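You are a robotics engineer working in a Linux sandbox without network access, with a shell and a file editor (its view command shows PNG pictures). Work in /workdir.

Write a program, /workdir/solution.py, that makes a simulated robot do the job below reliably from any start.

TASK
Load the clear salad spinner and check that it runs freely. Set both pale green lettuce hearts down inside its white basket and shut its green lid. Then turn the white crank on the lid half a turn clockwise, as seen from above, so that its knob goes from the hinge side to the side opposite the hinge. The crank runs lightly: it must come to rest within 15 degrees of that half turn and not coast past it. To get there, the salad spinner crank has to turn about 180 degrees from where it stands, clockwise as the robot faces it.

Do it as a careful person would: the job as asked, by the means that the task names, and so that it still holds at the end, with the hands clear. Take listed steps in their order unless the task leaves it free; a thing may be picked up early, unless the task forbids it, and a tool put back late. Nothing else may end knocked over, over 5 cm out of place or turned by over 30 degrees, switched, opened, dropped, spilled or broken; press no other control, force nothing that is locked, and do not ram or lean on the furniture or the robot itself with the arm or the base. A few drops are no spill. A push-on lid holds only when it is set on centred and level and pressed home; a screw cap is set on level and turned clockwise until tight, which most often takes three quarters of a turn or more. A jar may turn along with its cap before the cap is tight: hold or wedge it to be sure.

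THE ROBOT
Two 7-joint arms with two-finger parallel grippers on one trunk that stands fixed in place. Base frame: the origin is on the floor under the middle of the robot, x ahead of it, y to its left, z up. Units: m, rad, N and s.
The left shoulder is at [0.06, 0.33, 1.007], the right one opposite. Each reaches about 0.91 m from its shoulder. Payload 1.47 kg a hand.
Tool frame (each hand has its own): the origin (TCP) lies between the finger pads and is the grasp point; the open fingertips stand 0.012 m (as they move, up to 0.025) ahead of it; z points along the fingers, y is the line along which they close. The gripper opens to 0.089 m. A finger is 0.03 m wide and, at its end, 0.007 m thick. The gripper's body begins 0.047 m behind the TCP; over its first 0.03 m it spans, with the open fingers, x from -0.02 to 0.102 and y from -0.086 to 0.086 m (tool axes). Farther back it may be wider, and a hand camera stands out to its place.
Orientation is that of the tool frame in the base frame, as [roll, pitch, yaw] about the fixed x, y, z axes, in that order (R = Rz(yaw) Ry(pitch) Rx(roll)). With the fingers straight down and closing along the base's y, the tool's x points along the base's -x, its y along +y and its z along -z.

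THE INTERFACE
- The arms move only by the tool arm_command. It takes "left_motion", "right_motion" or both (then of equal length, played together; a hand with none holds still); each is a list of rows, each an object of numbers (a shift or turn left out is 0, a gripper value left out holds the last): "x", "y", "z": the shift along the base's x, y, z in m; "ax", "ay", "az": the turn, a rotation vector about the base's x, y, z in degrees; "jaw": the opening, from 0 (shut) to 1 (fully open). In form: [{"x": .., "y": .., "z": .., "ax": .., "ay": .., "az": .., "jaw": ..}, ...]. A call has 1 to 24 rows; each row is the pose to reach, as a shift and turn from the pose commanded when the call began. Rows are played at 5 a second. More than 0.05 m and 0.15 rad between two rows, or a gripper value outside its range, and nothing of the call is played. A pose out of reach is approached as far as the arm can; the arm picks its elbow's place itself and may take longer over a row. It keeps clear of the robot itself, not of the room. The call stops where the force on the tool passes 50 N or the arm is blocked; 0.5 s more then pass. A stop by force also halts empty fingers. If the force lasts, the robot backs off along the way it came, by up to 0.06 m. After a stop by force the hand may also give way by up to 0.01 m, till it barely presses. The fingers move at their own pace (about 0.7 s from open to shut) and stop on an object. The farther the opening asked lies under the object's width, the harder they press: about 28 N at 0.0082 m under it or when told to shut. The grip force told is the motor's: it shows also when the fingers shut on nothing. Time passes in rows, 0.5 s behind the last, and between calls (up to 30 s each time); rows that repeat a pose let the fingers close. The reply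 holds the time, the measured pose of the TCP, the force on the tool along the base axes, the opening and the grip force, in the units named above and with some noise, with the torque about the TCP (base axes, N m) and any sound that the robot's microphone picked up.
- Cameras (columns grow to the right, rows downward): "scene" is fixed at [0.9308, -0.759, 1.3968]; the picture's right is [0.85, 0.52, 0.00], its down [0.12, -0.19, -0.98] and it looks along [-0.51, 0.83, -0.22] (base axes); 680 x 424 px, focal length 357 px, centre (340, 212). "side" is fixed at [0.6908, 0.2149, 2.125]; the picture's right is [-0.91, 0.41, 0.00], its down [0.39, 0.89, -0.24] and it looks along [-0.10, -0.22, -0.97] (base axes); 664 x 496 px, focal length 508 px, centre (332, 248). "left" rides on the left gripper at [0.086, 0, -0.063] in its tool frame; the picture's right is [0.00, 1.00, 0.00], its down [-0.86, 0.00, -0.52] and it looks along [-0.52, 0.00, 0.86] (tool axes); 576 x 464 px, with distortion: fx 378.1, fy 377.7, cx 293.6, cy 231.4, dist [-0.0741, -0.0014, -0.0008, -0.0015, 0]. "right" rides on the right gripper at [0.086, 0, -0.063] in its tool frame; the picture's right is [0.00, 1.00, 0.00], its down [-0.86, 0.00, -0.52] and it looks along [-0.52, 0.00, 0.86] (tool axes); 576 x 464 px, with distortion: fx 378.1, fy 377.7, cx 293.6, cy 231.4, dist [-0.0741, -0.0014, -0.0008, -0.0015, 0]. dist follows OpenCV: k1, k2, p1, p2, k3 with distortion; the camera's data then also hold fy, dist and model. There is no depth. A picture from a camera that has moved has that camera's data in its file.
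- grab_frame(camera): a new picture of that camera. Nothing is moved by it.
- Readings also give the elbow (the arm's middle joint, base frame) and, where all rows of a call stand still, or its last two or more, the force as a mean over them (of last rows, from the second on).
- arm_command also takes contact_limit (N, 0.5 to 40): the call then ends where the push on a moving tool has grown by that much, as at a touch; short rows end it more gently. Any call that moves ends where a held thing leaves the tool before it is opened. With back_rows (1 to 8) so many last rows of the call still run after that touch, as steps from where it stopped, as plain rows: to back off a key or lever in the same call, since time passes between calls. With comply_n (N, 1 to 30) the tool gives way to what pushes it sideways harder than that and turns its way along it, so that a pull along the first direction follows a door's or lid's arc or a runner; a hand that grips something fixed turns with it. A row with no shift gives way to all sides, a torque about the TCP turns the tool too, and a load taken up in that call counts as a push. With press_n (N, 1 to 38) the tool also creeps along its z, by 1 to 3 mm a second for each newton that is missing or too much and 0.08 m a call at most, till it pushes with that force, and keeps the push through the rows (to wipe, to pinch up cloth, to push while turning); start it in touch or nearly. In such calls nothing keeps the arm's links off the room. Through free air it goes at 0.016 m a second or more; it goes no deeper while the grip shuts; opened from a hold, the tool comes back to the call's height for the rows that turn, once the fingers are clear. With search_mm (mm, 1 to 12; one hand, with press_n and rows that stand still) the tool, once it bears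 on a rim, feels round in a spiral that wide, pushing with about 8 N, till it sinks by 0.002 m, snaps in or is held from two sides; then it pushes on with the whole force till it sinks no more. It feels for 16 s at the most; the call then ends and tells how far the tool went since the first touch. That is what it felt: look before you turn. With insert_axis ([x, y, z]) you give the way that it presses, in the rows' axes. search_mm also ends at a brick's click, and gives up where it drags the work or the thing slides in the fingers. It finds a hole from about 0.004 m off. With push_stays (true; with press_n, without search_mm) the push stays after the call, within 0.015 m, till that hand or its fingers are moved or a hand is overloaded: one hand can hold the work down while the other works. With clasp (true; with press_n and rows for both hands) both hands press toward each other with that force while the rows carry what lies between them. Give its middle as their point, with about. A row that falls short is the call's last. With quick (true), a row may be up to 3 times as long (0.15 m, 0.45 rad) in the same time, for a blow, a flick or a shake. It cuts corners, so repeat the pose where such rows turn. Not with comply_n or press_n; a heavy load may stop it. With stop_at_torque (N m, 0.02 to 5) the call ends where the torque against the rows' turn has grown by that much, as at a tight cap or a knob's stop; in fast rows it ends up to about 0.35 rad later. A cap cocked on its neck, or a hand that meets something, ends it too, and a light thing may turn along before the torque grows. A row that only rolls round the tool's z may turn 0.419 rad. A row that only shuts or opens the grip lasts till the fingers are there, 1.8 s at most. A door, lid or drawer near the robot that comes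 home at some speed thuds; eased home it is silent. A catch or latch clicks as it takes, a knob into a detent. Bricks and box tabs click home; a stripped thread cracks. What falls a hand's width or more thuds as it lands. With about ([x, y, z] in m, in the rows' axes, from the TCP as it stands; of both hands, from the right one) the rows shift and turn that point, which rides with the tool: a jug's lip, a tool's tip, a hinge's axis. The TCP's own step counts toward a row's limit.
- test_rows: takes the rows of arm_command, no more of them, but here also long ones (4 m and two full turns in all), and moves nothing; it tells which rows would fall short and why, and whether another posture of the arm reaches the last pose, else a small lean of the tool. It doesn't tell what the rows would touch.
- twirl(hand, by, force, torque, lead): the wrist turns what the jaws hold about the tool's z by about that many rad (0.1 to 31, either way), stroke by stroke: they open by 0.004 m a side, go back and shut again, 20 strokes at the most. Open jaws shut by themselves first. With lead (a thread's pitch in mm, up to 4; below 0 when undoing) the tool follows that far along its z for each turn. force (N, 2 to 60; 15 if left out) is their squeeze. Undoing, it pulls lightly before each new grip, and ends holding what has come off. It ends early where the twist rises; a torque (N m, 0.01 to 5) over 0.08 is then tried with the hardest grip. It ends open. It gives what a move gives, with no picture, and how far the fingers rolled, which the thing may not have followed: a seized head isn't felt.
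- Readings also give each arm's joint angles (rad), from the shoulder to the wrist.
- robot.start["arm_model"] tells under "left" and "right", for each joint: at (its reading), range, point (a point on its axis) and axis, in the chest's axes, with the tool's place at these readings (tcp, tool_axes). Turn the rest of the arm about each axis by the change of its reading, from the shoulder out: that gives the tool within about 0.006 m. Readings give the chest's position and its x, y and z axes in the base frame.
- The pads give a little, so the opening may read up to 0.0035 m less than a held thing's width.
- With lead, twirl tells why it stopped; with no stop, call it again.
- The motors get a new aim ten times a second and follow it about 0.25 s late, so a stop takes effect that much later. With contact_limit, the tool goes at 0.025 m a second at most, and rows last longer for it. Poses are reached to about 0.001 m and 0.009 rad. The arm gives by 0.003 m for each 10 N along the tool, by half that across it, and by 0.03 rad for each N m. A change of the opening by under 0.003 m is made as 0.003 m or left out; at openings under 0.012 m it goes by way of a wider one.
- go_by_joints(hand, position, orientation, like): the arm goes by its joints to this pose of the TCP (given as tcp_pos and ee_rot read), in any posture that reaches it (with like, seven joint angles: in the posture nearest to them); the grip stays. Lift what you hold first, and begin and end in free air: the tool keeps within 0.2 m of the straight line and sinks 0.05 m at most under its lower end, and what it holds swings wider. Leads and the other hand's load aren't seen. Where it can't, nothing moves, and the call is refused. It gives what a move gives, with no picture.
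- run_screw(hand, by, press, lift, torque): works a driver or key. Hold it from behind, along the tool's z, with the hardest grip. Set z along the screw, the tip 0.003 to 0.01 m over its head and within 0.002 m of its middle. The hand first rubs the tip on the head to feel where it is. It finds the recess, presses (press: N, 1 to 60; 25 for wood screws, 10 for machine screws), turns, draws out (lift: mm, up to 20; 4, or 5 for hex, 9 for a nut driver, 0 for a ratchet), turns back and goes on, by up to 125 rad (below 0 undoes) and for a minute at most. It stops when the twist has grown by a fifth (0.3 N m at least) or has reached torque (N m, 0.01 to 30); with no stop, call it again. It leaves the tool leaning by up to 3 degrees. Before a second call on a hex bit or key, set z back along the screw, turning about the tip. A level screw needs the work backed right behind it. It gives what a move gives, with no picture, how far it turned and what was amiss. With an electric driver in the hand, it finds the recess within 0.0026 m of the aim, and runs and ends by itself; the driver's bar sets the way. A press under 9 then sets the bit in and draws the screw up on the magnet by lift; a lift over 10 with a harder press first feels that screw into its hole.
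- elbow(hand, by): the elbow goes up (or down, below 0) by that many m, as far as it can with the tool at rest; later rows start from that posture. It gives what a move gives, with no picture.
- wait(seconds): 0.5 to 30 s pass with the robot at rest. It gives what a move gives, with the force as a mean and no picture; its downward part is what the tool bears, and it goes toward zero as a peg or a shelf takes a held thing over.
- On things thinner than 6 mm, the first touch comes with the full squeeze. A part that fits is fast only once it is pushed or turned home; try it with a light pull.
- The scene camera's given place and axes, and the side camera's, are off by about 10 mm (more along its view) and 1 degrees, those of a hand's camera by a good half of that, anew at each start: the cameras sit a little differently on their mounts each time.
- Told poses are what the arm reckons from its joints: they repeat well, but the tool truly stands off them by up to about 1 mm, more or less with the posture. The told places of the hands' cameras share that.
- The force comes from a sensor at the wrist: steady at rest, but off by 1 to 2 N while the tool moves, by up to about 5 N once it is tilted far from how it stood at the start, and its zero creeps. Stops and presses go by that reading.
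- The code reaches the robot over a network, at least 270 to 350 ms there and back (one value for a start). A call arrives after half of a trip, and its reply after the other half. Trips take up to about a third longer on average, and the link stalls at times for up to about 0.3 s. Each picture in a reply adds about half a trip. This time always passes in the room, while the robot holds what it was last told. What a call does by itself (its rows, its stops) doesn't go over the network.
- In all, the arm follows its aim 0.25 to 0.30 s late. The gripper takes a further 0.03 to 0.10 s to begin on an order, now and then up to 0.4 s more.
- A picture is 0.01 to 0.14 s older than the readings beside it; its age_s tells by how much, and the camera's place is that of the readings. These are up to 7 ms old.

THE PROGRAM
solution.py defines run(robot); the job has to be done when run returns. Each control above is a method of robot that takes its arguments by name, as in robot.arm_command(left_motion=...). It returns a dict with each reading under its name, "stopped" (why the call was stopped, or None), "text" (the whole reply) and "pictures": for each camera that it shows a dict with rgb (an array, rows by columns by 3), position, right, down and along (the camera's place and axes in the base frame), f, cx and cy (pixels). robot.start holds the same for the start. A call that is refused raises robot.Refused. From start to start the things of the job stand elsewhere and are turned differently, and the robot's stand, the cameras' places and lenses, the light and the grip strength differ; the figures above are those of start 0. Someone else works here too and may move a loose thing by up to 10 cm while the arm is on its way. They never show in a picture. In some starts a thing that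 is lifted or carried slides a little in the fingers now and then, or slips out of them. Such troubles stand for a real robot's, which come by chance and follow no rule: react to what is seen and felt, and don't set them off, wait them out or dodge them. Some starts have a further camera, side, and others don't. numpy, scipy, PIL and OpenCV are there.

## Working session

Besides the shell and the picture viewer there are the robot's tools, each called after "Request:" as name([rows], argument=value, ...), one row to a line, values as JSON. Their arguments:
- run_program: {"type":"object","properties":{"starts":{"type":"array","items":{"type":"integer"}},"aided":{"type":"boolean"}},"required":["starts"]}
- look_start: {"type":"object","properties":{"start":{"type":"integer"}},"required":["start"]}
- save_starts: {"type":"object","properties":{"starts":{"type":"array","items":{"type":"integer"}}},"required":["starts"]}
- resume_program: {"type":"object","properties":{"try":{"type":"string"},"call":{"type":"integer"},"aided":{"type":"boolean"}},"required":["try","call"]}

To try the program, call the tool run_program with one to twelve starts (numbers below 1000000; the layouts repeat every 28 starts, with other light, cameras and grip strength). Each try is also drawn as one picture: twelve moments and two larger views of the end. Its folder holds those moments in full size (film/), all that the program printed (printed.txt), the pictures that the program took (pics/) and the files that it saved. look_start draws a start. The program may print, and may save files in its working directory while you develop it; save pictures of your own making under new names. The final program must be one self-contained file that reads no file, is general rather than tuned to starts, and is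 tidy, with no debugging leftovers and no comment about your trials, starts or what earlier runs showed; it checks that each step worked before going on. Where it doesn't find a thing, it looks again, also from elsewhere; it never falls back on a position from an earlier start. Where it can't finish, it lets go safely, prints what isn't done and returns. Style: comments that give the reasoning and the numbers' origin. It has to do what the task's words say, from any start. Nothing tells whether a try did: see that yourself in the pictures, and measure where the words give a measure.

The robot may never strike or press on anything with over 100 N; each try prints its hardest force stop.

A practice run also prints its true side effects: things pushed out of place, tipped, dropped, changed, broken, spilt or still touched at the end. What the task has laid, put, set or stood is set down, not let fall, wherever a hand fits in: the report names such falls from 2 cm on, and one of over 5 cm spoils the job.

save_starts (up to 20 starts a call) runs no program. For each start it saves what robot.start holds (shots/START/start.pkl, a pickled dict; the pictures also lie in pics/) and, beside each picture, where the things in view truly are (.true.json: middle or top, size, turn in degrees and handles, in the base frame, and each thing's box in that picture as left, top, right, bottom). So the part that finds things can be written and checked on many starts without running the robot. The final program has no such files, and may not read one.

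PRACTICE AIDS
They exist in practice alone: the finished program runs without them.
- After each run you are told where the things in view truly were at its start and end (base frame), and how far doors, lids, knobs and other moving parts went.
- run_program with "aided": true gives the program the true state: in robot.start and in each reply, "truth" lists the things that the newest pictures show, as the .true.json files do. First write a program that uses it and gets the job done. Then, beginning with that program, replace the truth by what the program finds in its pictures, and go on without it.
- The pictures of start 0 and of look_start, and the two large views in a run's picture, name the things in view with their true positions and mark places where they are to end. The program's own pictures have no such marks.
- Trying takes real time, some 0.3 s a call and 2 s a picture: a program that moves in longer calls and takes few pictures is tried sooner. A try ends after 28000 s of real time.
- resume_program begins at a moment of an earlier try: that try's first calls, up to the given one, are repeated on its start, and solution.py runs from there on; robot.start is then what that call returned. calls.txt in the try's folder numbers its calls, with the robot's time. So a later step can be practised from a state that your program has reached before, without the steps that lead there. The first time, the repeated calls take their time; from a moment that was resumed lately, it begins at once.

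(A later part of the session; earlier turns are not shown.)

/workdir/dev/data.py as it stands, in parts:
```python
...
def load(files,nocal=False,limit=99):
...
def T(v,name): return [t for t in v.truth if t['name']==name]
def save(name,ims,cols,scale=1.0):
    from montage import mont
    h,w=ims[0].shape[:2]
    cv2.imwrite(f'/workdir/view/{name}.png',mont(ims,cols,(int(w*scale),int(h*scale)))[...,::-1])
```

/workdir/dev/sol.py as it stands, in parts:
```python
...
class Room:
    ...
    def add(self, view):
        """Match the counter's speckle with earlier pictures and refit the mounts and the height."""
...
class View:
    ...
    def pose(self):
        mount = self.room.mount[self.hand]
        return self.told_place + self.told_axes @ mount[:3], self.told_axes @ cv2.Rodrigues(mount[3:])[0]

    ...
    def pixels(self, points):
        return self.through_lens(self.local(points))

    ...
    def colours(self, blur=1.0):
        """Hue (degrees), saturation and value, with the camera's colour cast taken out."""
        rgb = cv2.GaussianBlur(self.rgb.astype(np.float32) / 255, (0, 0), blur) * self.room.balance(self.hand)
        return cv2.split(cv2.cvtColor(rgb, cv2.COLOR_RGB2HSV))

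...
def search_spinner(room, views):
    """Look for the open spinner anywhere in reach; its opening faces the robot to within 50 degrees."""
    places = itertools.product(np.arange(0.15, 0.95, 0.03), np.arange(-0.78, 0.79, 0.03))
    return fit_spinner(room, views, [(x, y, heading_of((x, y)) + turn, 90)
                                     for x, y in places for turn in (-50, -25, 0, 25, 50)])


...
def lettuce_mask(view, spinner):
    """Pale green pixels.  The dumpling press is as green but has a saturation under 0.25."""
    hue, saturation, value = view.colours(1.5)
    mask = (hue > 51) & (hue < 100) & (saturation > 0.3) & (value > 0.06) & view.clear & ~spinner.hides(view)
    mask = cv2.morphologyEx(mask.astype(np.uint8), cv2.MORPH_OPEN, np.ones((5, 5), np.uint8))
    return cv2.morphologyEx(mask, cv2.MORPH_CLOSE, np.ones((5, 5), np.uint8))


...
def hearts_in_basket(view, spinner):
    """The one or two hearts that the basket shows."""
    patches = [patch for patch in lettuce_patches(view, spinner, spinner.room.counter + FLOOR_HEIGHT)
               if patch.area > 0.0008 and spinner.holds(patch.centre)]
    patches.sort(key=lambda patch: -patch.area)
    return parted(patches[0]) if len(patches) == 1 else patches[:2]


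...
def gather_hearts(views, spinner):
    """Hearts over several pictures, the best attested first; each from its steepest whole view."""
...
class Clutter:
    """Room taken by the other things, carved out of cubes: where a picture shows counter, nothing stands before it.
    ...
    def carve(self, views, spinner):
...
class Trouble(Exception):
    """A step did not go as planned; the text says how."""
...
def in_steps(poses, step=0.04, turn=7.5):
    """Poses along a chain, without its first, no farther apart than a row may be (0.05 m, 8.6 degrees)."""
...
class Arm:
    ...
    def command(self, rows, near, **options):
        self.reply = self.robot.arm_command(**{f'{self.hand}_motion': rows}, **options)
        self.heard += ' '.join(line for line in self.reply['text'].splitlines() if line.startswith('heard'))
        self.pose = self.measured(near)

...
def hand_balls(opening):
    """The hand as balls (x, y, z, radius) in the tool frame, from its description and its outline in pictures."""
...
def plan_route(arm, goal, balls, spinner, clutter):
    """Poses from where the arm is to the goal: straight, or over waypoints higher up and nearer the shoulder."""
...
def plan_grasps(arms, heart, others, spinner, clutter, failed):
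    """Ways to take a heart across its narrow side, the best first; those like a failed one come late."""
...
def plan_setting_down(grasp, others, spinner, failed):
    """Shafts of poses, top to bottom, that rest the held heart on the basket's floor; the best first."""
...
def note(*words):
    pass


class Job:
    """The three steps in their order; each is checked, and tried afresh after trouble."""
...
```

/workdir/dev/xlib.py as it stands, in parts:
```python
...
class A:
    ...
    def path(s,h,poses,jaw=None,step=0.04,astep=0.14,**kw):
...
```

```bash
cd /workdir; cat > dev/t_plan.py <<'E'
from data import *
import time,itertools
class R:
    def __init__(s,v): s.start=dict(v.last); s.start.setdefault('chest position',[0,0,1.007])
for run in sys.argv[1:]:
    room,vs=load(f'/workdir/runs/{run}/log.pkl',limit=12)
    sp=sol.search_spinner(room,vs[:8]); c=sol.Clutter(room); c.carve(vs[:8],sp)
    arms=[sol.Arm(R(vs[0]),room,h) for h in sol.HANDS]
    hs=sol.gather_hearts(vs[:8],sp)
    def show(h,others):
        t=time.time(); gs=sol.plan_grasps(arms,h,others,sp,c,[]); t1=time.time()-t
        if not gs: print('  none'); return
        g=gs[0]; t=time.time(); sh=next(sol.plan_setting_down(g,others,sp,[]),None)
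        print('  ',len(gs),'%.1f %.1f'%(t1,time.time()-t),g.arm.hand,g.pose,round(g.opening,3),g.pitch,g.side,'->',sh is not None and sh[-1])
    for h in hs: print(run,h.centre); show(h,[])
    for i,v in enumerate(vs[:30]):
        p,a=v.pose()
        if np.linalg.norm((p-sp.centre)[:2])<0.05 and a[2,2]<-0.9 and T(v,'salad spinner lid')[0]['now']>80:
            ins=sol.hearts_in_basket(v,sp); print(i,[(h.centre,round(h.area,4)) for h in ins],[t['centre'] for t in T(v,'lettuce heart')])
            for h in ins: show(h,[o for o in ins if o is not h])
E
cd dev; python t_plan.py 016_start0 016_start2 016_start4 016_start3
```

```text
016_start0 [0.53  0.388 0.93 ]
   56 1.0 0.8 left [ 0.531  0.387  0.937  0.698  9.976 86.   ] 0.063 10 0 -> [ 0.637 -0.073  0.956  1.272 -5.864 12.24 ]
016_start0 [ 0.635 -0.228  0.93 ]
   33 1.0 0.6 right [  0.638  -0.229   0.939 -13.829  14.992 144.   ] 0.065 20 -4 -> [  0.682  -0.045   0.96    8.729   9.633 115.199]
12 [(array([ 0.671, -0.018,  0.946]), np.float64(0.0027))] [[0.669, -0.016, 0.948], [0.631, -0.226, 0.93]]
   160 3.5 0.8 right [ 0.669 -0.021  0.957  4.521 14.851 88.   ] 0.064 15 -4 -> [ 0.679 -0.066  0.96  12.938  1.273 73.   ]
17 [(array([ 0.672, -0.02 ,  0.946]), np.float64(0.0028))] [[0.669, -0.016, 0.948], [0.629, -0.226, 0.93]]
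   165 3.6 0.8 right [ 0.67  -0.023  0.957  5.037 14.684 86.   ] 0.064 15 -4 -> [ 0.679 -0.066  0.96  12.974  0.821 71.   ]
28 [(array([ 0.672, -0.021,  0.946]), np.float64(0.0028))] [[0.669, -0.016, 0.948], [0.63, -0.228, 0.93]]
   175 3.7 0.8 right [ 0.67  -0.024  0.957  4.    15.    90.   ] 0.064 15 -4 -> [ 0.679 -0.066  0.96  12.885  1.724 75.   ]
016_start2 [ 0.658 -0.309  0.932]
   28 0.7 0.8 right [ 0.657 -0.311  0.94   9.976  0.698  4.   ] 0.059 10 0 -> [  0.633   0.067   0.959   1.285   5.861 -12.368]
016_start2 [0.576 0.345 0.932]
   56 1.1 0.6 left [ 0.576  0.344  0.94   1.045  9.945 84.   ] 0.061 10 0 -> [ 0.664  0.025  0.959  5.896 -1.111 79.334]
12 [(array([0.632, 0.074, 0.948]), np.float64(0.0029))] [[0.579, 0.345, 0.932], [0.632, 0.077, 0.946]]
   113 3.3 0.8 left [  0.631   0.071   0.961   6.313   7.01  -10.   ] 0.06 5 8 -> [ 0.627  0.073  0.962 -1.046 11.954  5.   ]
17 [(array([0.63 , 0.078, 0.948]), np.float64(0.0029)), (array([ 0.694, -0.006,  0.948]), np.float64(0.0019))] [[0.692, -0.004, 0.958], [0.627, 0.08, 0.946]]
   108 3.3 0.8 right [ 0.629  0.074  0.96   4.151 12.32   4.   ] 0.06 5 12 -> [0.641 0.052 0.961 4.569 6.334 4.   ]
   12 3.5 0.8 left [  0.671  -0.002   0.962  23.992 -30.09  -76.   ] 0.064 35 16 -> [  0.653   0.027   0.968   5.476 -30.1   -91.   ]
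016_start4 [ 0.533 -0.423  0.932]
   40 0.8 0.7 right [  0.534  -0.422   0.939   5.878  -8.09  -54.   ] 0.059 10 0 -> [  0.636   0.021   0.959   1.646   5.77  -15.918]
016_start4 [0.639 0.356 0.932]
   40 0.6 0.6 left [  0.637   0.356   0.939   6.428  -7.66  -50.   ] 0.063 10 0 -> [  0.635   0.019   0.958   1.481   5.814 -14.292]
12 [(array([ 0.65 , -0.029,  0.948]), np.float64(0.003))] [[0.643, 0.357, 0.932], [0.652, -0.029, 0.946]]
   165 3.2 0.8 right [ 0.647 -0.029  0.96  12.556  2.518 50.   ] 0.06 10 -8 -> [ 0.663 -0.029  0.962 10.979 -6.962 35.   ]
17 [(array([0.61 , 0.007, 0.948]), 0.0028), (array([ 0.652, -0.032,  0.948]), 0.003)] [[0.612, 0.011, 0.948], [0.654, -0.031, 0.946]]
   51 3.3 0.8 right [ 0.61   0.007  0.96  -0.279  7.995  2.   ] 0.063 0 8 -> [  0.636   0.035   0.961   1.219  12.943 -28.   ]
   164 3.4 0.8 right [ 0.65  -0.032  0.958  9.291  1.639 68.   ] 0.07 5 -8 -> [ 0.658 -0.038  0.962  5.346 -5.694 83.   ]
016_start3 [0.684 0.122 0.932]
   66 1.0 0.7 left [ 0.684  0.12   0.939  9.703  2.419 14.   ] 0.059 10 0 -> [ 0.468  0.43   0.958 -2.754  5.331 27.324]
016_start3 [0.374 0.552 0.932]
   36 0.6 0.6 left [ 0.369  0.552  0.939 34.979  1.221  2.   ] 0.063 35 0 -> [ 0.516  0.404  0.961 19.698 -6.927 -2.676]
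12 [(array([0.465, 0.427, 0.948]), np.float64(0.0029))] [[0.376, 0.557, 0.932], [0.463, 0.427, 0.946]]
   94 2.9 0.7 left [ 0.467  0.424  0.96  -1.961  9.228 44.   ] 0.061 5 8 -> [  0.463   0.423   0.961 -10.286   6.18   59.   ]
17 [(array([0.466, 0.427, 0.948]), 0.0031), (array([0.527, 0.409, 0.948]), 0.0028)] [[0.53, 0.411, 0.948], [0.463, 0.427, 0.946]]
   96 2.8 0.8 left [ 0.466  0.425  0.959  0.33   9.428 30.   ] 0.067 5 8 -> [ 0.46   0.424  0.961 -1.553  5.796 15.   ]
   64 2.4 0.8 left [ 0.524  0.411  0.959 15.504 -0.794 12.   ] 0.063 15 -4 -> [ 0.529  0.412  0.962 25.701 -0.671 12.   ]
```

```bash
cd /workdir; cat > dev/dropsolution.py <<'E'
"""dev only: lets go of the heart on the way, to exercise the recovery"""
import sys; sys.path.insert(0,'/workdir/dev')
import numpy as np
np.set_printoptions(precision=4,suppress=True,linewidth=250)
import sol, wrap as W
def run(robot):
    r=W.Spy(robot); sol.note=r.note
    rng=np.random.default_rng(); plain=sol.Job.travel; done=set()
    def travel(job,arm,goal,opening=None,load=None,**o):
        if load is None or job.laid in done: return plain(job,arm,goal,opening,load,**o)
        done.add(job.laid)
        route=sol.plan_route(arm,goal,np.vstack([sol.hand_balls(0.05),load]),job.spinner,job.clutter)[0]
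        steps=sol.in_steps([arm.pose]+route,0.03)
        dist=np.linalg.norm(steps[:,:2]-job.spinner.centre[:2],axis=1)
        want=rng.uniform(*DIST); k=int(np.argmax(dist<want)) if (dist<want).any() else len(steps)-1
        rows=arm.rows(steps[:k+1][:24]); rows[max(len(rows)-2,0)]['jaw']=0.8
        arm.command(rows,steps[k][5]); r.note('DEV DROP at',dist[k])
        raise sol.Trouble('dev drop')
    sol.Job.travel=travel
    sol.Job.shut_lid=sol.Job.turn_crank=lambda job: None
    try: sol.run(r)
    finally: r.save()
DIST=(0.03,0.1)
E
cp dev/dropsolution.py solution.py
```

```text
(no output)
```

Request:
run_program(starts=[0,5,6], aided=true)

```text
start 0: the program ran to its end; ended at 1410 s after 711 calls; force stops 0; side effects: lettuce heart on the floor; lettuce heart was dropped, not set down; picture: runs/024_start0/film.png
truly, at the start (base frame, m): lettuce heart middle [0.534, 0.386, 0.932], turned -85.0 degrees; salad spinner basket inside top [0.65, -0.05, 0.926], turned -90.0 degrees; lettuce heart middle [0.631, -0.226, 0.93], turned 162.0 degrees; salad spinner lid middle [0.782, -0.05, 1.172], turned to 90.0 degrees (shut 0.0, open 100.0); salad spinner crank middle [0.808, -0.05, 1.137], turned to -90.0 degrees (shut 0.0, open 360.0)
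truly, at the end (base frame, m): lettuce heart middle [0.251, -0.174, 0.022], turned 30.0 degrees; salad spinner basket inside top [0.65, -0.05, 0.926], turned -90.0 degrees; lettuce heart middle [0.665, -0.015, 0.946], turned 138.0 degrees; salad spinner lid middle [0.783, -0.05, 1.172], turned to 90.0 degrees (shut 0.0, open 100.0); salad spinner crank middle [0.808, -0.05, 1.137], turned to -90.0 degrees (shut 0.0, open 360.0)
truly, parts that move: salad spinner lid turns from 0 (shut) to 100 (open) degrees: 90 at the start, 90 to 90 on the way, 90 at the end; salad spinner crank turns from 0 (shut) to 360 (open) degrees: -90 at the start, -90 to -90 on the way, -90 at the end; salad spinner basket turns from 0 (shut) to 360 (open) degrees: -0 at the start, -0 to 0.6 on the way, 0.4 at the end; peninsula top drawer slides from 0 (shut) to 408 (open) mm: 0 at the start, 0 to 0 on the way, 0 at the end; dumpling press lever turns from 0 (shut) to 105 (open) degrees: 105 at the start, 105 to 105 on the way, 105 at the end; coffee mill drawer slides from 0 (shut) to 75 (open) mm: 0 at the start, 0 to 0 on the way, 0 at the end; coffee mill crank turns from 0 (shut) to 360 (open) degrees: 0 at the start, 0 to 0 on the way, 0 at the end
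Trying again: dev drop
Trying again: a lettuce heart was not found
Trying again: a lettuce heart was not found
Trying again: a lettuce heart was not found
Trying again: a lettuce heart was not found
Trying again: a lettuce heart was not found
Trying again: a lettuce heart was not found
Trying again: a lettuce heart was not found
Trying again: a lettuce heart was not found
Trying again: a lettuce heart was not found
Trying again: a lettuce heart was not found
Stopped: a lettuce heart was not found.
Not done: set both lettuce hearts down in the basket; shut the lid; turn the crank.

start 5: the program ran to its end; ended at 406 s after 245 calls; force stops 0; side effects: none; picture: runs/024_start5/film.png
truly, at the start (base frame, m): lettuce heart middle [0.517, 0.352, 0.932], turned -144.0 degrees; salad spinner basket inside top [0.65, 0.05, 0.926], turned -90.0 degrees; lettuce heart middle [0.583, -0.331, 0.93], turned -40.0 degrees; salad spinner lid middle [0.782, 0.05, 1.172], turned to 90.0 degrees (shut 0.0, open 100.0); salad spinner crank middle [0.808, 0.05, 1.137], turned to -90.0 degrees (shut 0.0, open 360.0)
truly, at the end (base frame, m): lettuce heart middle [0.627, 0.017, 0.948], turned -100.0 degrees; salad spinner basket inside top [0.65, 0.05, 0.926], turned -39.0 degrees; lettuce heart middle [0.673, 0.049, 0.946], turned 116.0 degrees; salad spinner lid middle [0.783, 0.05, 1.172], turned to 90.3 degrees (shut 0.0, open 100.0); salad spinner crank middle [0.809, 0.05, 1.136], turned to -90.0 degrees (shut 0.0, open 360.0)
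truly, parts that move: salad spinner lid turns from 0 (shut) to 100 (open) degrees: 90 at the start, 90 to 90.3 on the way, 90.3 at the end; salad spinner crank turns from 0 (shut) to 360 (open) degrees: -90 at the start, -90 to -90 on the way, -90 at the end; salad spinner basket turns from 0 (shut) to 360 (open) degrees: -0 at the start, -50.8 to -0 on the way, -50.8 at the end; peninsula top drawer slides from 0 (shut) to 408 (open) mm: 0 at the start, 0 to 0 on the way, 0 at the end; peninsula third drawer slides from 0 (shut) to 408 (open) mm: 0 at the start, 0 to 0 on the way, 0 at the end; coffee mill crank turns from 0 (shut) to 360 (open) degrees: 0 at the start, 0 to 0 on the way, 0 at the end; coffee mill drawer slides from 0 (shut) to 75 (open) mm: 0 at the start, 0 to 0 on the way, 0 at the end
Trying again: dev drop
Trying again: dev drop
Trying again: no grasp reaches the heart
Trying again: no grasp reaches the heart
Trying again: the heart slipped out of the fingers
Done: both hearts are in the basket, the lid is shut and the crank has made half a turn.

start 6: the program ran to its end; ended at 1554 s after 923 calls; force stops 0; side effects: lettuce heart was dropped, not set down; picture: runs/024_start6/film.png
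truly, at the start (base frame, m): lettuce heart middle [0.691, 0.28, 0.932], turned -46.0 degrees; salad spinner basket inside top [0.65, 0.0, 0.926], turned -90.0 degrees; lettuce heart middle [0.547, -0.395, 0.93], turned 172.0 degrees; salad spinner lid middle [0.782, 0.0, 1.172], turned to 90.0 degrees (shut 0.0, open 100.0); salad spinner crank middle [0.808, 0.0, 1.137], turned to -90.0 degrees (shut 0.0, open 360.0)
truly, at the end (base frame, m): lettuce heart middle [0.647, 0.348, 0.922], turned 162.0 degrees; salad spinner basket inside top [0.65, 0.0, 0.926], turned -87.0 degrees; lettuce heart middle [0.647, -0.033, 0.946], turned -133.0 degrees; salad spinner lid middle [0.783, 0.0, 1.172], turned to 90.0 degrees (shut 0.0, open 100.0); salad spinner crank middle [0.808, 0.0, 1.137], turned to -90.0 degrees (shut 0.0, open 360.0)
truly, parts that move: salad spinner lid turns from 0 (shut) to 100 (open) degrees: 90 at the start, 90 to 90 on the way, 90 at the end; salad spinner crank turns from 0 (shut) to 360 (open) degrees: -90 at the start, -90 to -90 on the way, -90 at the end; salad spinner basket turns from 0 (shut) to 360 (open) degrees: -0 at the start, -2.6 to -0 on the way, -2.5 at the end; dumpling press lever turns from 0 (shut) to 105 (open) degrees: 105 at the start, 105 to 105 on the way, 105 at the end; peninsula top drawer slides from 0 (shut) to 408 (open) mm: 0 at the start, 0 to 0 on the way, 0 at the end; coffee mill drawer slides from 0 (shut) to 75 (open) mm: 0 at the start, 0 to 0 on the way, 0 at the end; peninsula third drawer slides from 0 (shut) to 408 (open) mm: 0 at the start, 0 to 0 on the way, 0 at the end; coffee mill crank turns from 0 (shut) to 360 (open) degrees: 0 at the start, 0 to 0 on the way, 0 at the end
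Trying again: dev drop
Trying again: the fingers did not get round the heart
Trying again: the fingers did not get round the heart
Trying again: the fingers did not get round the heart
Trying again: the fingers did not get round the heart
Trying again: the fingers did not get round the heart
Trying again: the fingers did not get round the heart
Trying again: the fingers did not get round the heart
Trying again: the fingers did not get round the heart
Trying again: the fingers did not get round the heart
Trying again: the fingers did not get round the heart
Stopped: the fingers did not get round the heart.
Not done: set both lettuce hearts down in the basket; shut the lid; turn the crank.
```

```bash
cd /workdir; cat > dev/lg.sh <<'E'
#!/bin/bash
# lg.sh RUN FROM TO : compact log
grep -v "test every\| look " /workdir/runs/$1/log.txt | grep -v " arm . 1  t" | sed -e 's/array(//g; s/np.float64//g; s/  */ /g; s/the force on the tool changed.*/touch/; s/\(\.[0-9]\{4\}\)[0-9]*/\1/g' | cut -c1-${4:-190} | sed -n $2,$3p
E
chmod +x dev/lg.sh; dev/lg.sh 024_start0 28 50; echo; dev/lg.sh 024_start6 13 62 | grep "#\|touch"; echo; dev/lg.sh 024_start5 13 200 | grep "#\|touch\|test"
```

```text
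43 arm R 9 t 86.7 p [0.5439, -0.1048, 1.2748] F [-0.6, -1.3, -0.4] w 0.0888 0.0 q [-0.5, -0.5, 0.8, 2.4, -0.0, -0.4, 0.4]
 # track [ 0.6527 -0.052 0.4405 90.3549]
46 arm R 10 t 90.9 p [0.6148, -0.07, 1.1256] F [-0.3, -0.9, -0.1] w 0.0888 0.0 q [0.1, 0.1, 0.4, 1.7, -0.0, 0.8, 0.0]
 # inside []
49 arm R 12 t 96.1 p [0.3308, -0.3291, 1.3604] F [-0.4, -1.3, 0.3] w 0.0888 0.0 q [-0.0, -0.9, 0.0, 1.9, 0.0, 1.4, -0.0]
51 arm L 11 t 100.3 p [0.2998, 0.4198, 1.3605] F [0.2, 0.3, -0.3] w 0.0888 0.1 q [0.3, -0.9, 0.0, 1.9, -0.7, 1.6, 0.9]
54 arm L 13 t 104.9 p [0.4497, 0.3593, 1.3598] F [-0.6, 1.1, 0.0] w 0.0888 0.0 q [0.8, -0.8, -0.4, 1.9, -0.6, 1.2, 0.3]
57 arm L 10 t 108.9 p [0.4206, 0.2207, 1.3606] F [-0.5, 1.5, -0.3] w 0.0888 0.1 q [1.1, -1.0, -0.5, 2.1, -0.4, 0.8, 0.0]
60 arm L 11 t 113.2 p [0.3295, 0.3296, 1.3593] F [0.0, 1.0, -0.6] w 0.0888 0.1 q [0.7, -1.0, -0.1, 1.9, -0.5, 1.5, 0.4]
62 arm R 11 t 116.6 p [0.2999, -0.4204, 1.3595] F [0.1, -0.4, 0.2] w 0.0888 0.1 q [-0.5, -1.0, 0.2, 2.0, -0.2, 1.4, 0.4]
65 arm R 13 t 122.0 p [0.4496, -0.36, 1.3609] F [0.0, -1.1, 0.2] w 0.0888 0.1 q [0.0, -0.7, -0.1, 1.9, 0.1, 1.1, -0.2]
68 arm R 10 t 126.1 p [0.42, -0.2203, 1.3593] F [-0.4, -1.2, -0.1] w 0.0888 0.1 q [0.4, -0.8, -0.2, 2.1, 0.4, 0.8, -0.6]
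71 arm R 11 t 130.7 p [0.33, -0.3299, 1.3608] F [0.1, -0.8, -0.2] w 0.0888 0.1 q [-0.1, -0.9, 0.0, 1.9, 0.0, 1.4, -0.0]
 # survey [ 0.6507 -0.0501 0.1465 90.3868] [[ 0.6346, -0.2259, 0.9305])] 0.9085
73 arm L 21 t 137.5 p [0.1599, 0.5508, 1.3604] F [0.5, -0.6, -0.3] w 0.0888 0.2 q [0.0, -0.9, -0.0, 1.8, -0.9, 2.0, 1.0]
76 arm L 15 t 142.5 p [0.3604, 0.5504, 1.3592] F [-0.4, 0.7, -0.6] w 0.0888 0.0 q [0.5, -1.0, -0.4, 2.0, -0.9, 1.3, 0.5]
79 arm L 6 t 145.8 p [0.5098, 0.4296, 1.3608] F [-0.5, 1.2, -0.6] w 0.0888 0.0 q [0.8, -0.8, -0.6, 2.0, -1.0, 0.9, 0.6]
82 arm L 9 t 149.7 p [0.4799, 0.23, 1.3597] F [-0.4, 1.3, -0.2] w 0.0888 0.1 q [1.2, -0.6, -0.5, 1.7, -0.5, 1.3, 0.2]
85 arm L 5 t 152.9 p [0.3306, 0.3304, 1.3594] F [-0.1, 1.1, -0.6] w 0.0888 0.1 q [0.9, -1.0, -0.2, 1.9, -0.6, 1.6, 0.5]
87 arm R 21 t 158.3 p [0.1596, -0.5504, 1.3595] F [0.4, 0.0, 0.4] w 0.0888 0.1 q [-0.8, -0.9, 0.1, 1.8, -0.5, 1.6, 0.7]
90 arm R 15 t 163.5 p [0.3607, -0.5491, 1.3603] F [-0.1, -0.4, 0.6] w 0.0888 0.0 q [-0.2, -0.8, -0.2, 2.0, -0.3, 1.0, 0.1]
93 arm R 6 t 167.2 p [0.5101, -0.4302, 1.3594] F [-0.3, -0.9, 0.0] w 0.0888 0.0 q [0.0, -0.6, -0.2, 2.1, -0.2, 0.6, 0.1]
96 arm R 9 t 171.6 p [0.4794, -0.23, 1.3605] F [-0.7, -0.8, -0.1] w 0.0888 0.0 q [0.3, -0.5, -0.1, 1.7, 0.1, 1.1, -0.1]

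 # survey [ 0.651 0.0006 -0.0925 89.8825] [[0.6849, 0.2821, 0.9305]), [ 0.5458, -0.3928, 0.9305])] 0.9084
 # track [ 0.6483 0.0027 -0.5087 90.2297]
 # heart [0.6861 0.2826 0.9304] 0.0026 True 0.0012
 # grasp left [ 0.6864 0.2841 0.9371 5. -8.6603 -60. ] [ 0.6798 0.2954 1.011 5. -8.6603 -60. ] 0.0628 10 0
 # shaft [ 0.6275 0.0182 1.0964 2.9959 -6.4595 -74.0729] [ 0.6275 0.0182 0.9564 -5.7697 -1.6465 -74.0729]
 # still 1.0 1.0
 # still 1.0 1.0
 # DEV DROP at 0.0716
 # track [ 0.6502 0.0056 -1.1878 90.4167]
 # inside []
 # survey [ 0.6511 0.0011 -0.1672 89.8467] [[ 0.5458, -0.3926, 0.9302]), [0.6477, 0.3484, 0.9302])] 0.9082
 # heart [ 0.5447 -0.393 0.9302] 0.0028 True 0.0011
 # grasp right [ 0.5436 -0.3916 0.9376 9.9027 -1.3917 -8. ] [ 0.5307 -0.3898 1.0115 9.9027 -1.3917 -8. ] 0.0587 10 0
 # shaft [ 0.6496 -0.0274 1.0971 10.4152 -1.0982 44.2726] [ 0.6496 -0.0274 0.9571 4.1884 -4.2962 44.2726]
 # still 1.0 1.0
 # still 1.0 0.9335
91 arm R 17 {'contact_limit': 2} t 168.5 p [0.6501, -0.0281, 0.9556] F [0.4, 0.1, -0.5] w 0.0432 5.2 q [0.3, 0.7, 0.4, 1.1, -0.4, 1.4, -0.1] stopped in row 17 (right hand): touch
 # landed -0.0014
 # inside [([ 0.6451, -0.0338, 0.9462]), (0.0029))]
 # track [ 0.6506 0.0056 -1.154 90.3024]
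 # heart [0.6508 0.3483 0.9302] 0.0026 True 0.0030
 # grasp left [ 0.6504 0.3509 0.937 9.5106 -3.0902 -18. ] [ 0.638 0.3549 1.0108 9.5106 -3.0902 -18. ] 0.0629 10 0
 # shaft [ 0.6292 0.0367 1.0967 5.9286 3.4172 -43.7684] [ 0.6292 0.0367 0.9567 4.1505 4.3329 -43.7684]

 # survey [ 0.6507 0.0509 -0.1137 89.8745] [[0.5203, 0.3562, 0.9307]), [ 0.5834, -0.332 , 0.9307]), [1.4228, 0.1144, 0.9307])] 0.9086
 # track [ 0.6532 0.0534 -1.031 90.2853]
 # heart [0.5201 0.356 0.9307] 0.0026 True 0.0002
 # grasp left [ 0.5199 0.354 0.9374 8.6603 5. 30. ] [ 0.5086 0.3475 1.0112 8.6603 5. 30. ] 0.0636 10 0
 # shaft [ 0.625 0.0444 1.0967 3.4358 -0.2033 50.0039] [ 0.625 0.0444 0.9567 -4.5965 3.8564 50.0039]
 # still 1.0 1.0
 # still 1.0 0.88
 # DEV DROP at 0.0413
 # track [ 0.6528 0.0533 -1.0742 90.3412]
 # inside [([0.6742, 0.0215, 0.9468]), (0.0026))]
 # grasp left [ 0.6709 0.0303 0.9583 11.0161 -6.5304 8. ] [ 0.648 0.0438 1.0754 11.0161 -6.5304 8. ] 0.0630 10 -8
 # shaft [ 0.6365 0.0257 1.1015 1.6701 -11.8832 8. ] [ 0.6365 0.0257 0.9615 1.6701 -11.8832 8. ]
64 arm L 5 {'contact_limit': 2} t 119.4 p [0.6368, 0.026, 0.961] F [0.2, -0.1, -0.5] w 0.044 5.7 q [0.9, 0.7, -0.7, 1.3, 0.6, 1.3, 0.3] stopped in row 5 (left hand): touch
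 # landed -0.0005
 # inside [([0.6422, 0.0231, 0.9468]), (0.0026))]
 # track [ 0.6528 0.0537 -1.1109 90.3915]
 # inside [([0.6426, 0.023 , 0.9468]), (0.0026))]
 # survey [ 0.6509 0.0501 -0.0302 89.8906] [[ 0.5836, -0.3324, 0.9308])] 0.9088
 # heart [ 0.5824 -0.3319 0.9308] 0.0028 True 0.0013
 # grasp right [ 0.5805 -0.3321 0.9381 7.6604 -6.4279 -40. ] [ 0.5705 -0.3238 1.012 7.6604 -6.4279 -40. ] 0.0594 10 0
 # shaft [ 0.628 0.0779 1.0992 8.8615 15.2064 -27.2499] [ 0.628 0.0779 0.9592 -1.6979 7.6235 -27.2499]
 # still 1.0 0.8396
 # still 0.8015 0.9333
 # DEV DROP at 0.0681
 # track [ 0.6525 0.0521 -0.6975 90.3786]
 # inside [([0.6858, 0.0343, 0.9469]), (0.0027)), ([0.6153, 0.0815, 0.9469]), (0.0027))]
125 test right hand would fall short: row 15, 16, 17, 18 (row 15: the arm would meet the other arm; short by 0.005 m and 0.017 rad; no clear posture reaches the last pose from here; it does 
 # grasp left [ 0.6776 0.0377 0.9589 10.4915 -11.5728 -98. ] [ 0.6559 0.0616 1.0745 10.4915 -11.5728 -98. ] 0.0589 10 12
 # shaft [ 0.6619 0.0402 1.1005 4.9152 -12.9397 -98. ] [ 0.6619 0.0402 0.9605 -1.3917 -9.9027 -98. ]
139 arm L 5 {'contact_limit': 2} t 247.1 p [0.6617, 0.0407, 0.9624] F [-0.1, -0.2, 0.3] w 0.0432 7.0 q [0.7, 0.8, -0.7, 1.1, 0.6, 1.4, -1.6] stopped in row 4 (left hand): touch
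 # landed 0.0019
 # inside [([0.6139, 0.0795, 0.9468]), 0.0028), ([0.6621, 0.0442, 0.9468]), 0.0030)]
 # track [ 0.6521 0.0522 -0.8562 90.5721]
 # inside [([0.6142, 0.0795, 0.9469]), 0.0029), ([0.6621, 0.0438, 0.9469]), 0.0029)]
151 test right hand would fall short: row 17 (row 17: the arm would meet the other arm; short by 0.033 m and 0.0 rad; no clear posture reaches the last pose from here; it does with the tool 
152 test right hand would fall short: row 17 (row 17: the arm would meet the other arm; short by 0.03 m and 0.0 rad; no clear posture reaches the last pose from here; it does with the tool t
153 test right hand would fall short: row 16, 17 (row 16: the arm would meet the other arm; short by 0.01 m and 0.0 rad; no clear posture reaches the last pose from here; it does with the to
154 test right hand would fall short: row 17, 18 (row 17: the arm would meet the other arm; short by 0.018 m and 0.0 rad; no clear posture reaches the last pose from here; it does with the t
155 test right hand would fall short: row 17, 18 (row 17: the arm would meet the other arm; short by 0.013 m and 0.0 rad; no clear posture reaches the last pose from here; it does with the t
156 test right hand would fall short: row 17 (row 17: the arm would meet the other arm; short by 0.04 m and 0.0 rad; no clear posture reaches the last pose from here; it does with the tool t
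157 test right hand would fall short: row 17, 18 (row 17: the arm would meet the other arm; short by 0.033 m and 0.0 rad; no clear posture reaches the last pose from here; it does with the t
158 test right hand would fall short: row 17, 18 (row 17: the arm would meet the other arm; short by 0.027 m and 0.0 rad; no clear posture reaches the last pose from here; it does with the t
159 test right hand would fall short: row 16, 17 (row 16: the arm would meet the other arm; short by 0.024 m and 0.0 rad; no clear posture reaches the last pose from here; it does with the t
160 test right hand would fall short: row 16, 17 (row 16: the arm would meet the other arm; short by 0.021 m and 0.0 rad; no clear posture reaches the last pose from here; it does with the t
161 test right hand would fall short: row 17 (row 17: the arm would meet the other arm; short by 0.021 m and 0.0 rad; no clear posture reaches the last pose from here; it does with the tool 
162 test right hand would fall short: row 17 (row 17: the arm would meet the other arm; short by 0.02 m and 0.0 rad; no clear posture reaches the last pose from here; it does with the tool t
 # track [ 0.6517 0.0514 -0.6667 90.683 ]
 # inside [([0.6142, 0.0798, 0.9469]), 0.0029), ([0.662 , 0.0437, 0.9469]), 0.0029)]
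171 test right hand would fall short: row 17 (row 17: the arm would meet the other arm; short by 0.03 m and 0.0 rad; no clear posture reaches the last pose from here; it does with the tool t
172 test right hand would fall short: row 17 (row 17: the arm would meet the other arm; short by 0.03 m and 0.0 rad; no clear posture reaches the last pose from here; it does with the tool t
173 test right hand would fall short: row 17, 18 (row 17: the arm would meet the other arm; short by 0.019 m and 0.0 rad; no clear posture reaches the last pose from here; it does with the t
174 test right hand would fall short: row 16, 17 (row 16: the arm would meet the other arm; short by 0.008 m and 0.0 rad; no clear posture reaches the last pose from here; it does with the t
175 test right hand would fall short: row 16, 17 (row 16: the arm would meet the other arm; short by 0.022 m and 0.0 rad; no clear posture reaches the last pose from here; it does with the t
176 test right hand would fall short: row 16, 17 (row 16: the arm would meet the other arm; short by 0.017 m and 0.0 rad; no clear posture reaches the last pose from here; it does with the t
177 test right hand would fall short: row 17, 18 (row 17: the arm would meet the other arm; short by 0.011 m and 0.0 rad; no clear posture reaches the last pose from here; it does with the t
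178 test right hand would fall short: row 17 (row 17: the arm would meet the other arm; short by 0.04 m and 0.0 rad; no clear posture reaches the last pose from here; it does with the tool t
179 test right hand would fall short: row 17, 18 (row 17: the arm would meet the other arm; short by 0.033 m and 0.0 rad; no clear posture reaches the last pose from here; it does with the t
180 test right hand would fall short: row 17, 18 (row 17: the arm would meet the other arm; short by 0.03 m and 0.0 rad; no clear posture reaches the last pose from here; it does with the to
181 test right hand would fall short: row 17 (row 17: the arm would meet the other arm; short by 0.02 m and 0.0 rad; no clear posture reaches the last pose from here; it does with the tool t
182 test right hand would fall short: row 17 (row 17: the arm would meet the other arm; short by 0.02 m and 0.0 rad; no clear posture reaches the last pose from here; it does with the tool t
 # track [ 0.6521 0.0519 -0.8918 90.747 ]
 # inside [([0.6141, 0.0794, 0.9469]), 0.0028), ([0.6618, 0.0437, 0.9469]), 0.0029)]
191 test right hand would fall short: row 17 (row 17: the arm would meet the other arm; short by 0.039 m and 0.0 rad; no clear posture reaches the last pose from here; it does with the tool 
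192 test right hand would fall short: row 16, 17 (row 16: the arm would meet the other arm; short by 0.009 m and 0.0 rad; no clear posture reaches the last pose from here; it does with the t
193 test right hand would fall short: row 16, 17 (row 16: the arm would meet the other arm; short by 0.005 m and 0.0 rad; no clear posture reaches the last pose from here; it does with the t
194 test right hand would fall short: row 17, 18 (row 17: the arm would meet the other arm; short by 0.025 m and 0.0 rad; no clear posture reaches the last pose from here; it does with the t
195 test right hand would fall short: row 16, 17 (row 16: the arm would meet the other arm; short by 0.013 m and 0.0 rad; no clear posture reaches the last pose from here; it does with the t
196 test right hand would fall short: row 16, 17, 18 (row 16: the arm would meet the other arm; short by 0.01 m and 0.0 rad; no clear posture reaches the last pose from here; it does with th
197 test right hand would fall short: row 16, 17, 18 (row 16: the arm would meet the other arm; short by 0.006 m and 0.0 rad; no clear posture reaches the last pose from here; it does with t
 # grasp left [ 0.6141 0.0682 0.9593 6.4549 17.7295 12. ] [ 0.6009 0.0318 1.0729 6.4549 17.7295 12. ] 0.0678 10 16
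 # shaft [ 0.6205 0.0306 1.1053 4.8057 -0.2528 42. ] [ 0.6205 0.0306 0.9653 -4.0148 4.4589 42. ]
 # track [ 0.6517 0.0518 -0.8625 90.8099]
 # inside [([0.621 , 0.0316, 0.9469]), 0.0028), ([0.6711, 0.0492, 0.9469]), 0.0030)]
 # grasp left [ 0.6286 0.0295 0.9582 -6.0829 -14.2828 -128. ] [ 0.6221 0.0345 1.0779 -6.0829 -14.2828 -128. ] 0.0638 15 4
 # shaft [ 0.6304 0.0273 1.0991 -4.3631 -19.9787 -128. ] [ 0.6304 0.0273 0.9591 -12.3132 -15.7602 -128. ]
238 arm L 5 {'contact_limit': 2} t 391.6 p [0.6302, 0.027, 0.96] F [0.0, 0.0, 0.3] w 0.0467 5.1 q [0.7, 0.9, -0.8, 1.0, 0.9, 1.7, -2.1] stopped in row 5 (left hand): touch
 # landed 0.0008
 # inside [([0.6265, 0.0221, 0.9469]), 0.0028), ([0.673 , 0.0513, 0.9469]), 0.0029)]
```

View /workdir/runs/024_start6/film.png

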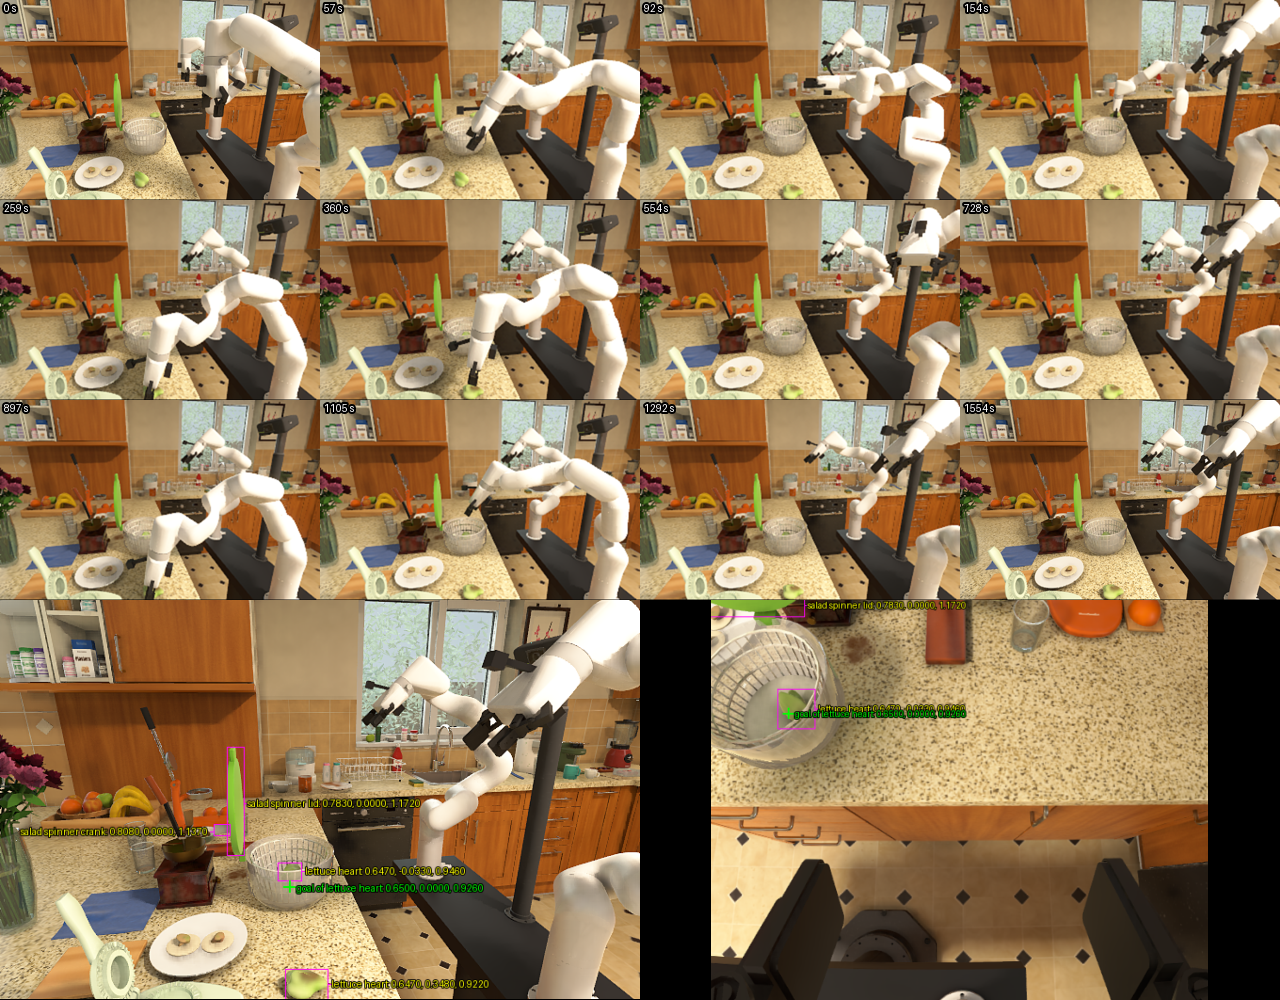

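```bash
cd /workdir; dev/lg.sh 024_start6 60 90 | grep "#\|touch" | head -12; grep -v "test " runs/024_start5/log.txt | sed -n '/^199 /,/^222 /p' | cut -c1-150; python - <<'E'
import sys; sys.path.insert(0,'dev')
from data import *
room,vs=load('/workdir/runs/024_start6/log.pkl',limit=12)
sp=sol.search_spinner(room,vs[:8])
ims=[]
c=[v for v in vs if v.n and 96<v.n<112]
print([v.n for v in c])
for v in c[:3]:
    ims.append(v.rgb)
for v in c[:3]:
    m=sol.lettuce_mask(v,sp); im=v.rgb.copy(); im[m>0]=im[m>0]//2+np.array([127,0,127],np.uint8); ims.append(im)
save('m',ims,3)
v=c[2]; h,s,val=v.colours(1.5)
t=[t for t in T(v,'lettuce heart') if t['centre'][1]>.2][0]; print(t)
u,w=v.pixels(np.array(t['centre'])).astype(int)
for a in (h,s*100,val*100): print(a[w-60:w+61:15,u-60:u+61:12].astype(int))
E
```

```text
 # heart [0.6508 0.3483 0.9302] 0.0026 True 0.0030
 # grasp left [ 0.6504 0.3509 0.937 9.5106 -3.0902 -18. ] [ 0.638 0.3549 1.0108 9.5106 -3.0902 -18. ] 0.0629 10 0
 # shaft [ 0.6292 0.0367 1.0967 5.9286 3.4172 -43.7684] [ 0.6292 0.0367 0.9567 4.1505 4.3329 -43.7684]
 # still 1.0 0.752
 # still 1.0 0.612
 # heart [0.6508 0.3483 0.9302] 0.0026 True 2.8332e-05
 # grasp left [ 0.6503 0.3507 0.937 9.6126 -2.7564 -16. ] [ 0.6378 0.3542 1.0108 9.6126 -2.7564 -16. ] 0.0629 10 0
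 # shaft [ 0.629 0.0366 1.0967 5.9283 3.4167 -43.7684] [ 0.629 0.0366 0.9567 4.1505 4.3329 -43.7684]
 # still 1.0 0.752
 # still 1.0 0.628
 # heart [0.6508 0.3482 0.9302] 0.0026 True 0.0001
 # grasp left [ 0.6506 0.351 0.937 9.3969 -3.4202 -20. ] [ 0.6384 0.3555 1.0108 9.3969 -3.4202 -20. ] 0.0630 10 0
[101, 104, 109, 111]
{'name': 'lettuce heart', 'centre': [0.647, 0.348, 0.922], 'size': [0.085, 0.05, 0.046], 'yaw': 162.0, 'tilt': 122, 'foot_top_z': [0.879, 0.964]}
[[37 44 62 65 66 67 68 71 66 38 38]
 [37 60 65 65 65 70 71 69 67 37 37]
 [44 62 63 63 70 73 72 69 66 38 38]
 [43 62 62 62 64 67 69 70 67 38 37]
 [38 61 60 57 59 62 68 70 68 37 36]
 [38 55 57 43 48 57 66 70 66 37 38]
 [38 38 49 44 42 45 54 61 54 37 37]
 [38 38 38 37 40 35 37 48 38 36 37]
 [41 37 39 38 38 55 48 53 37 42 37]]
[[36 48 42 45 45 43 42 44 47 42 41]
 [37 39 44 44 43 43 41 47 47 54 36]
 [42 40 43 42 42 47 47 46 47 36 47]
 [36 39 41 41 43 46 47 49 49 36 35]
 [43 38 42 42 43 48 51 53 53 37 32]
 [31 37 43 50 50 52 58 60 52 39 44]
 [41 38 37 48 54 55 56 54 43 41 33]
 [37 41 38 35 51 55 54 51 36 34 36]
 [34 50 42 47 37 47 49 45 30 26 36]]
[[91 42 57 51 51 54 62 63 53 52 85]
 [83 82 67 55 52 48 64 69 64 47 81]
 [78 88 75 74 63 53 58 68 67 70 75]
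 [87 92 86 84 82 70 69 65 69 78 87]
 [71 96 82 77 79 67 69 66 68 80 88]
 [97 96 84 63 65 62 64 65 68 80 79]
 [89 93 94 69 62 59 57 57 74 79 93]
 [96 88 83 88 70 62 60 58 87 95 86]
 [98 72 92 83 92 83 72 77 95 99 96]]
```

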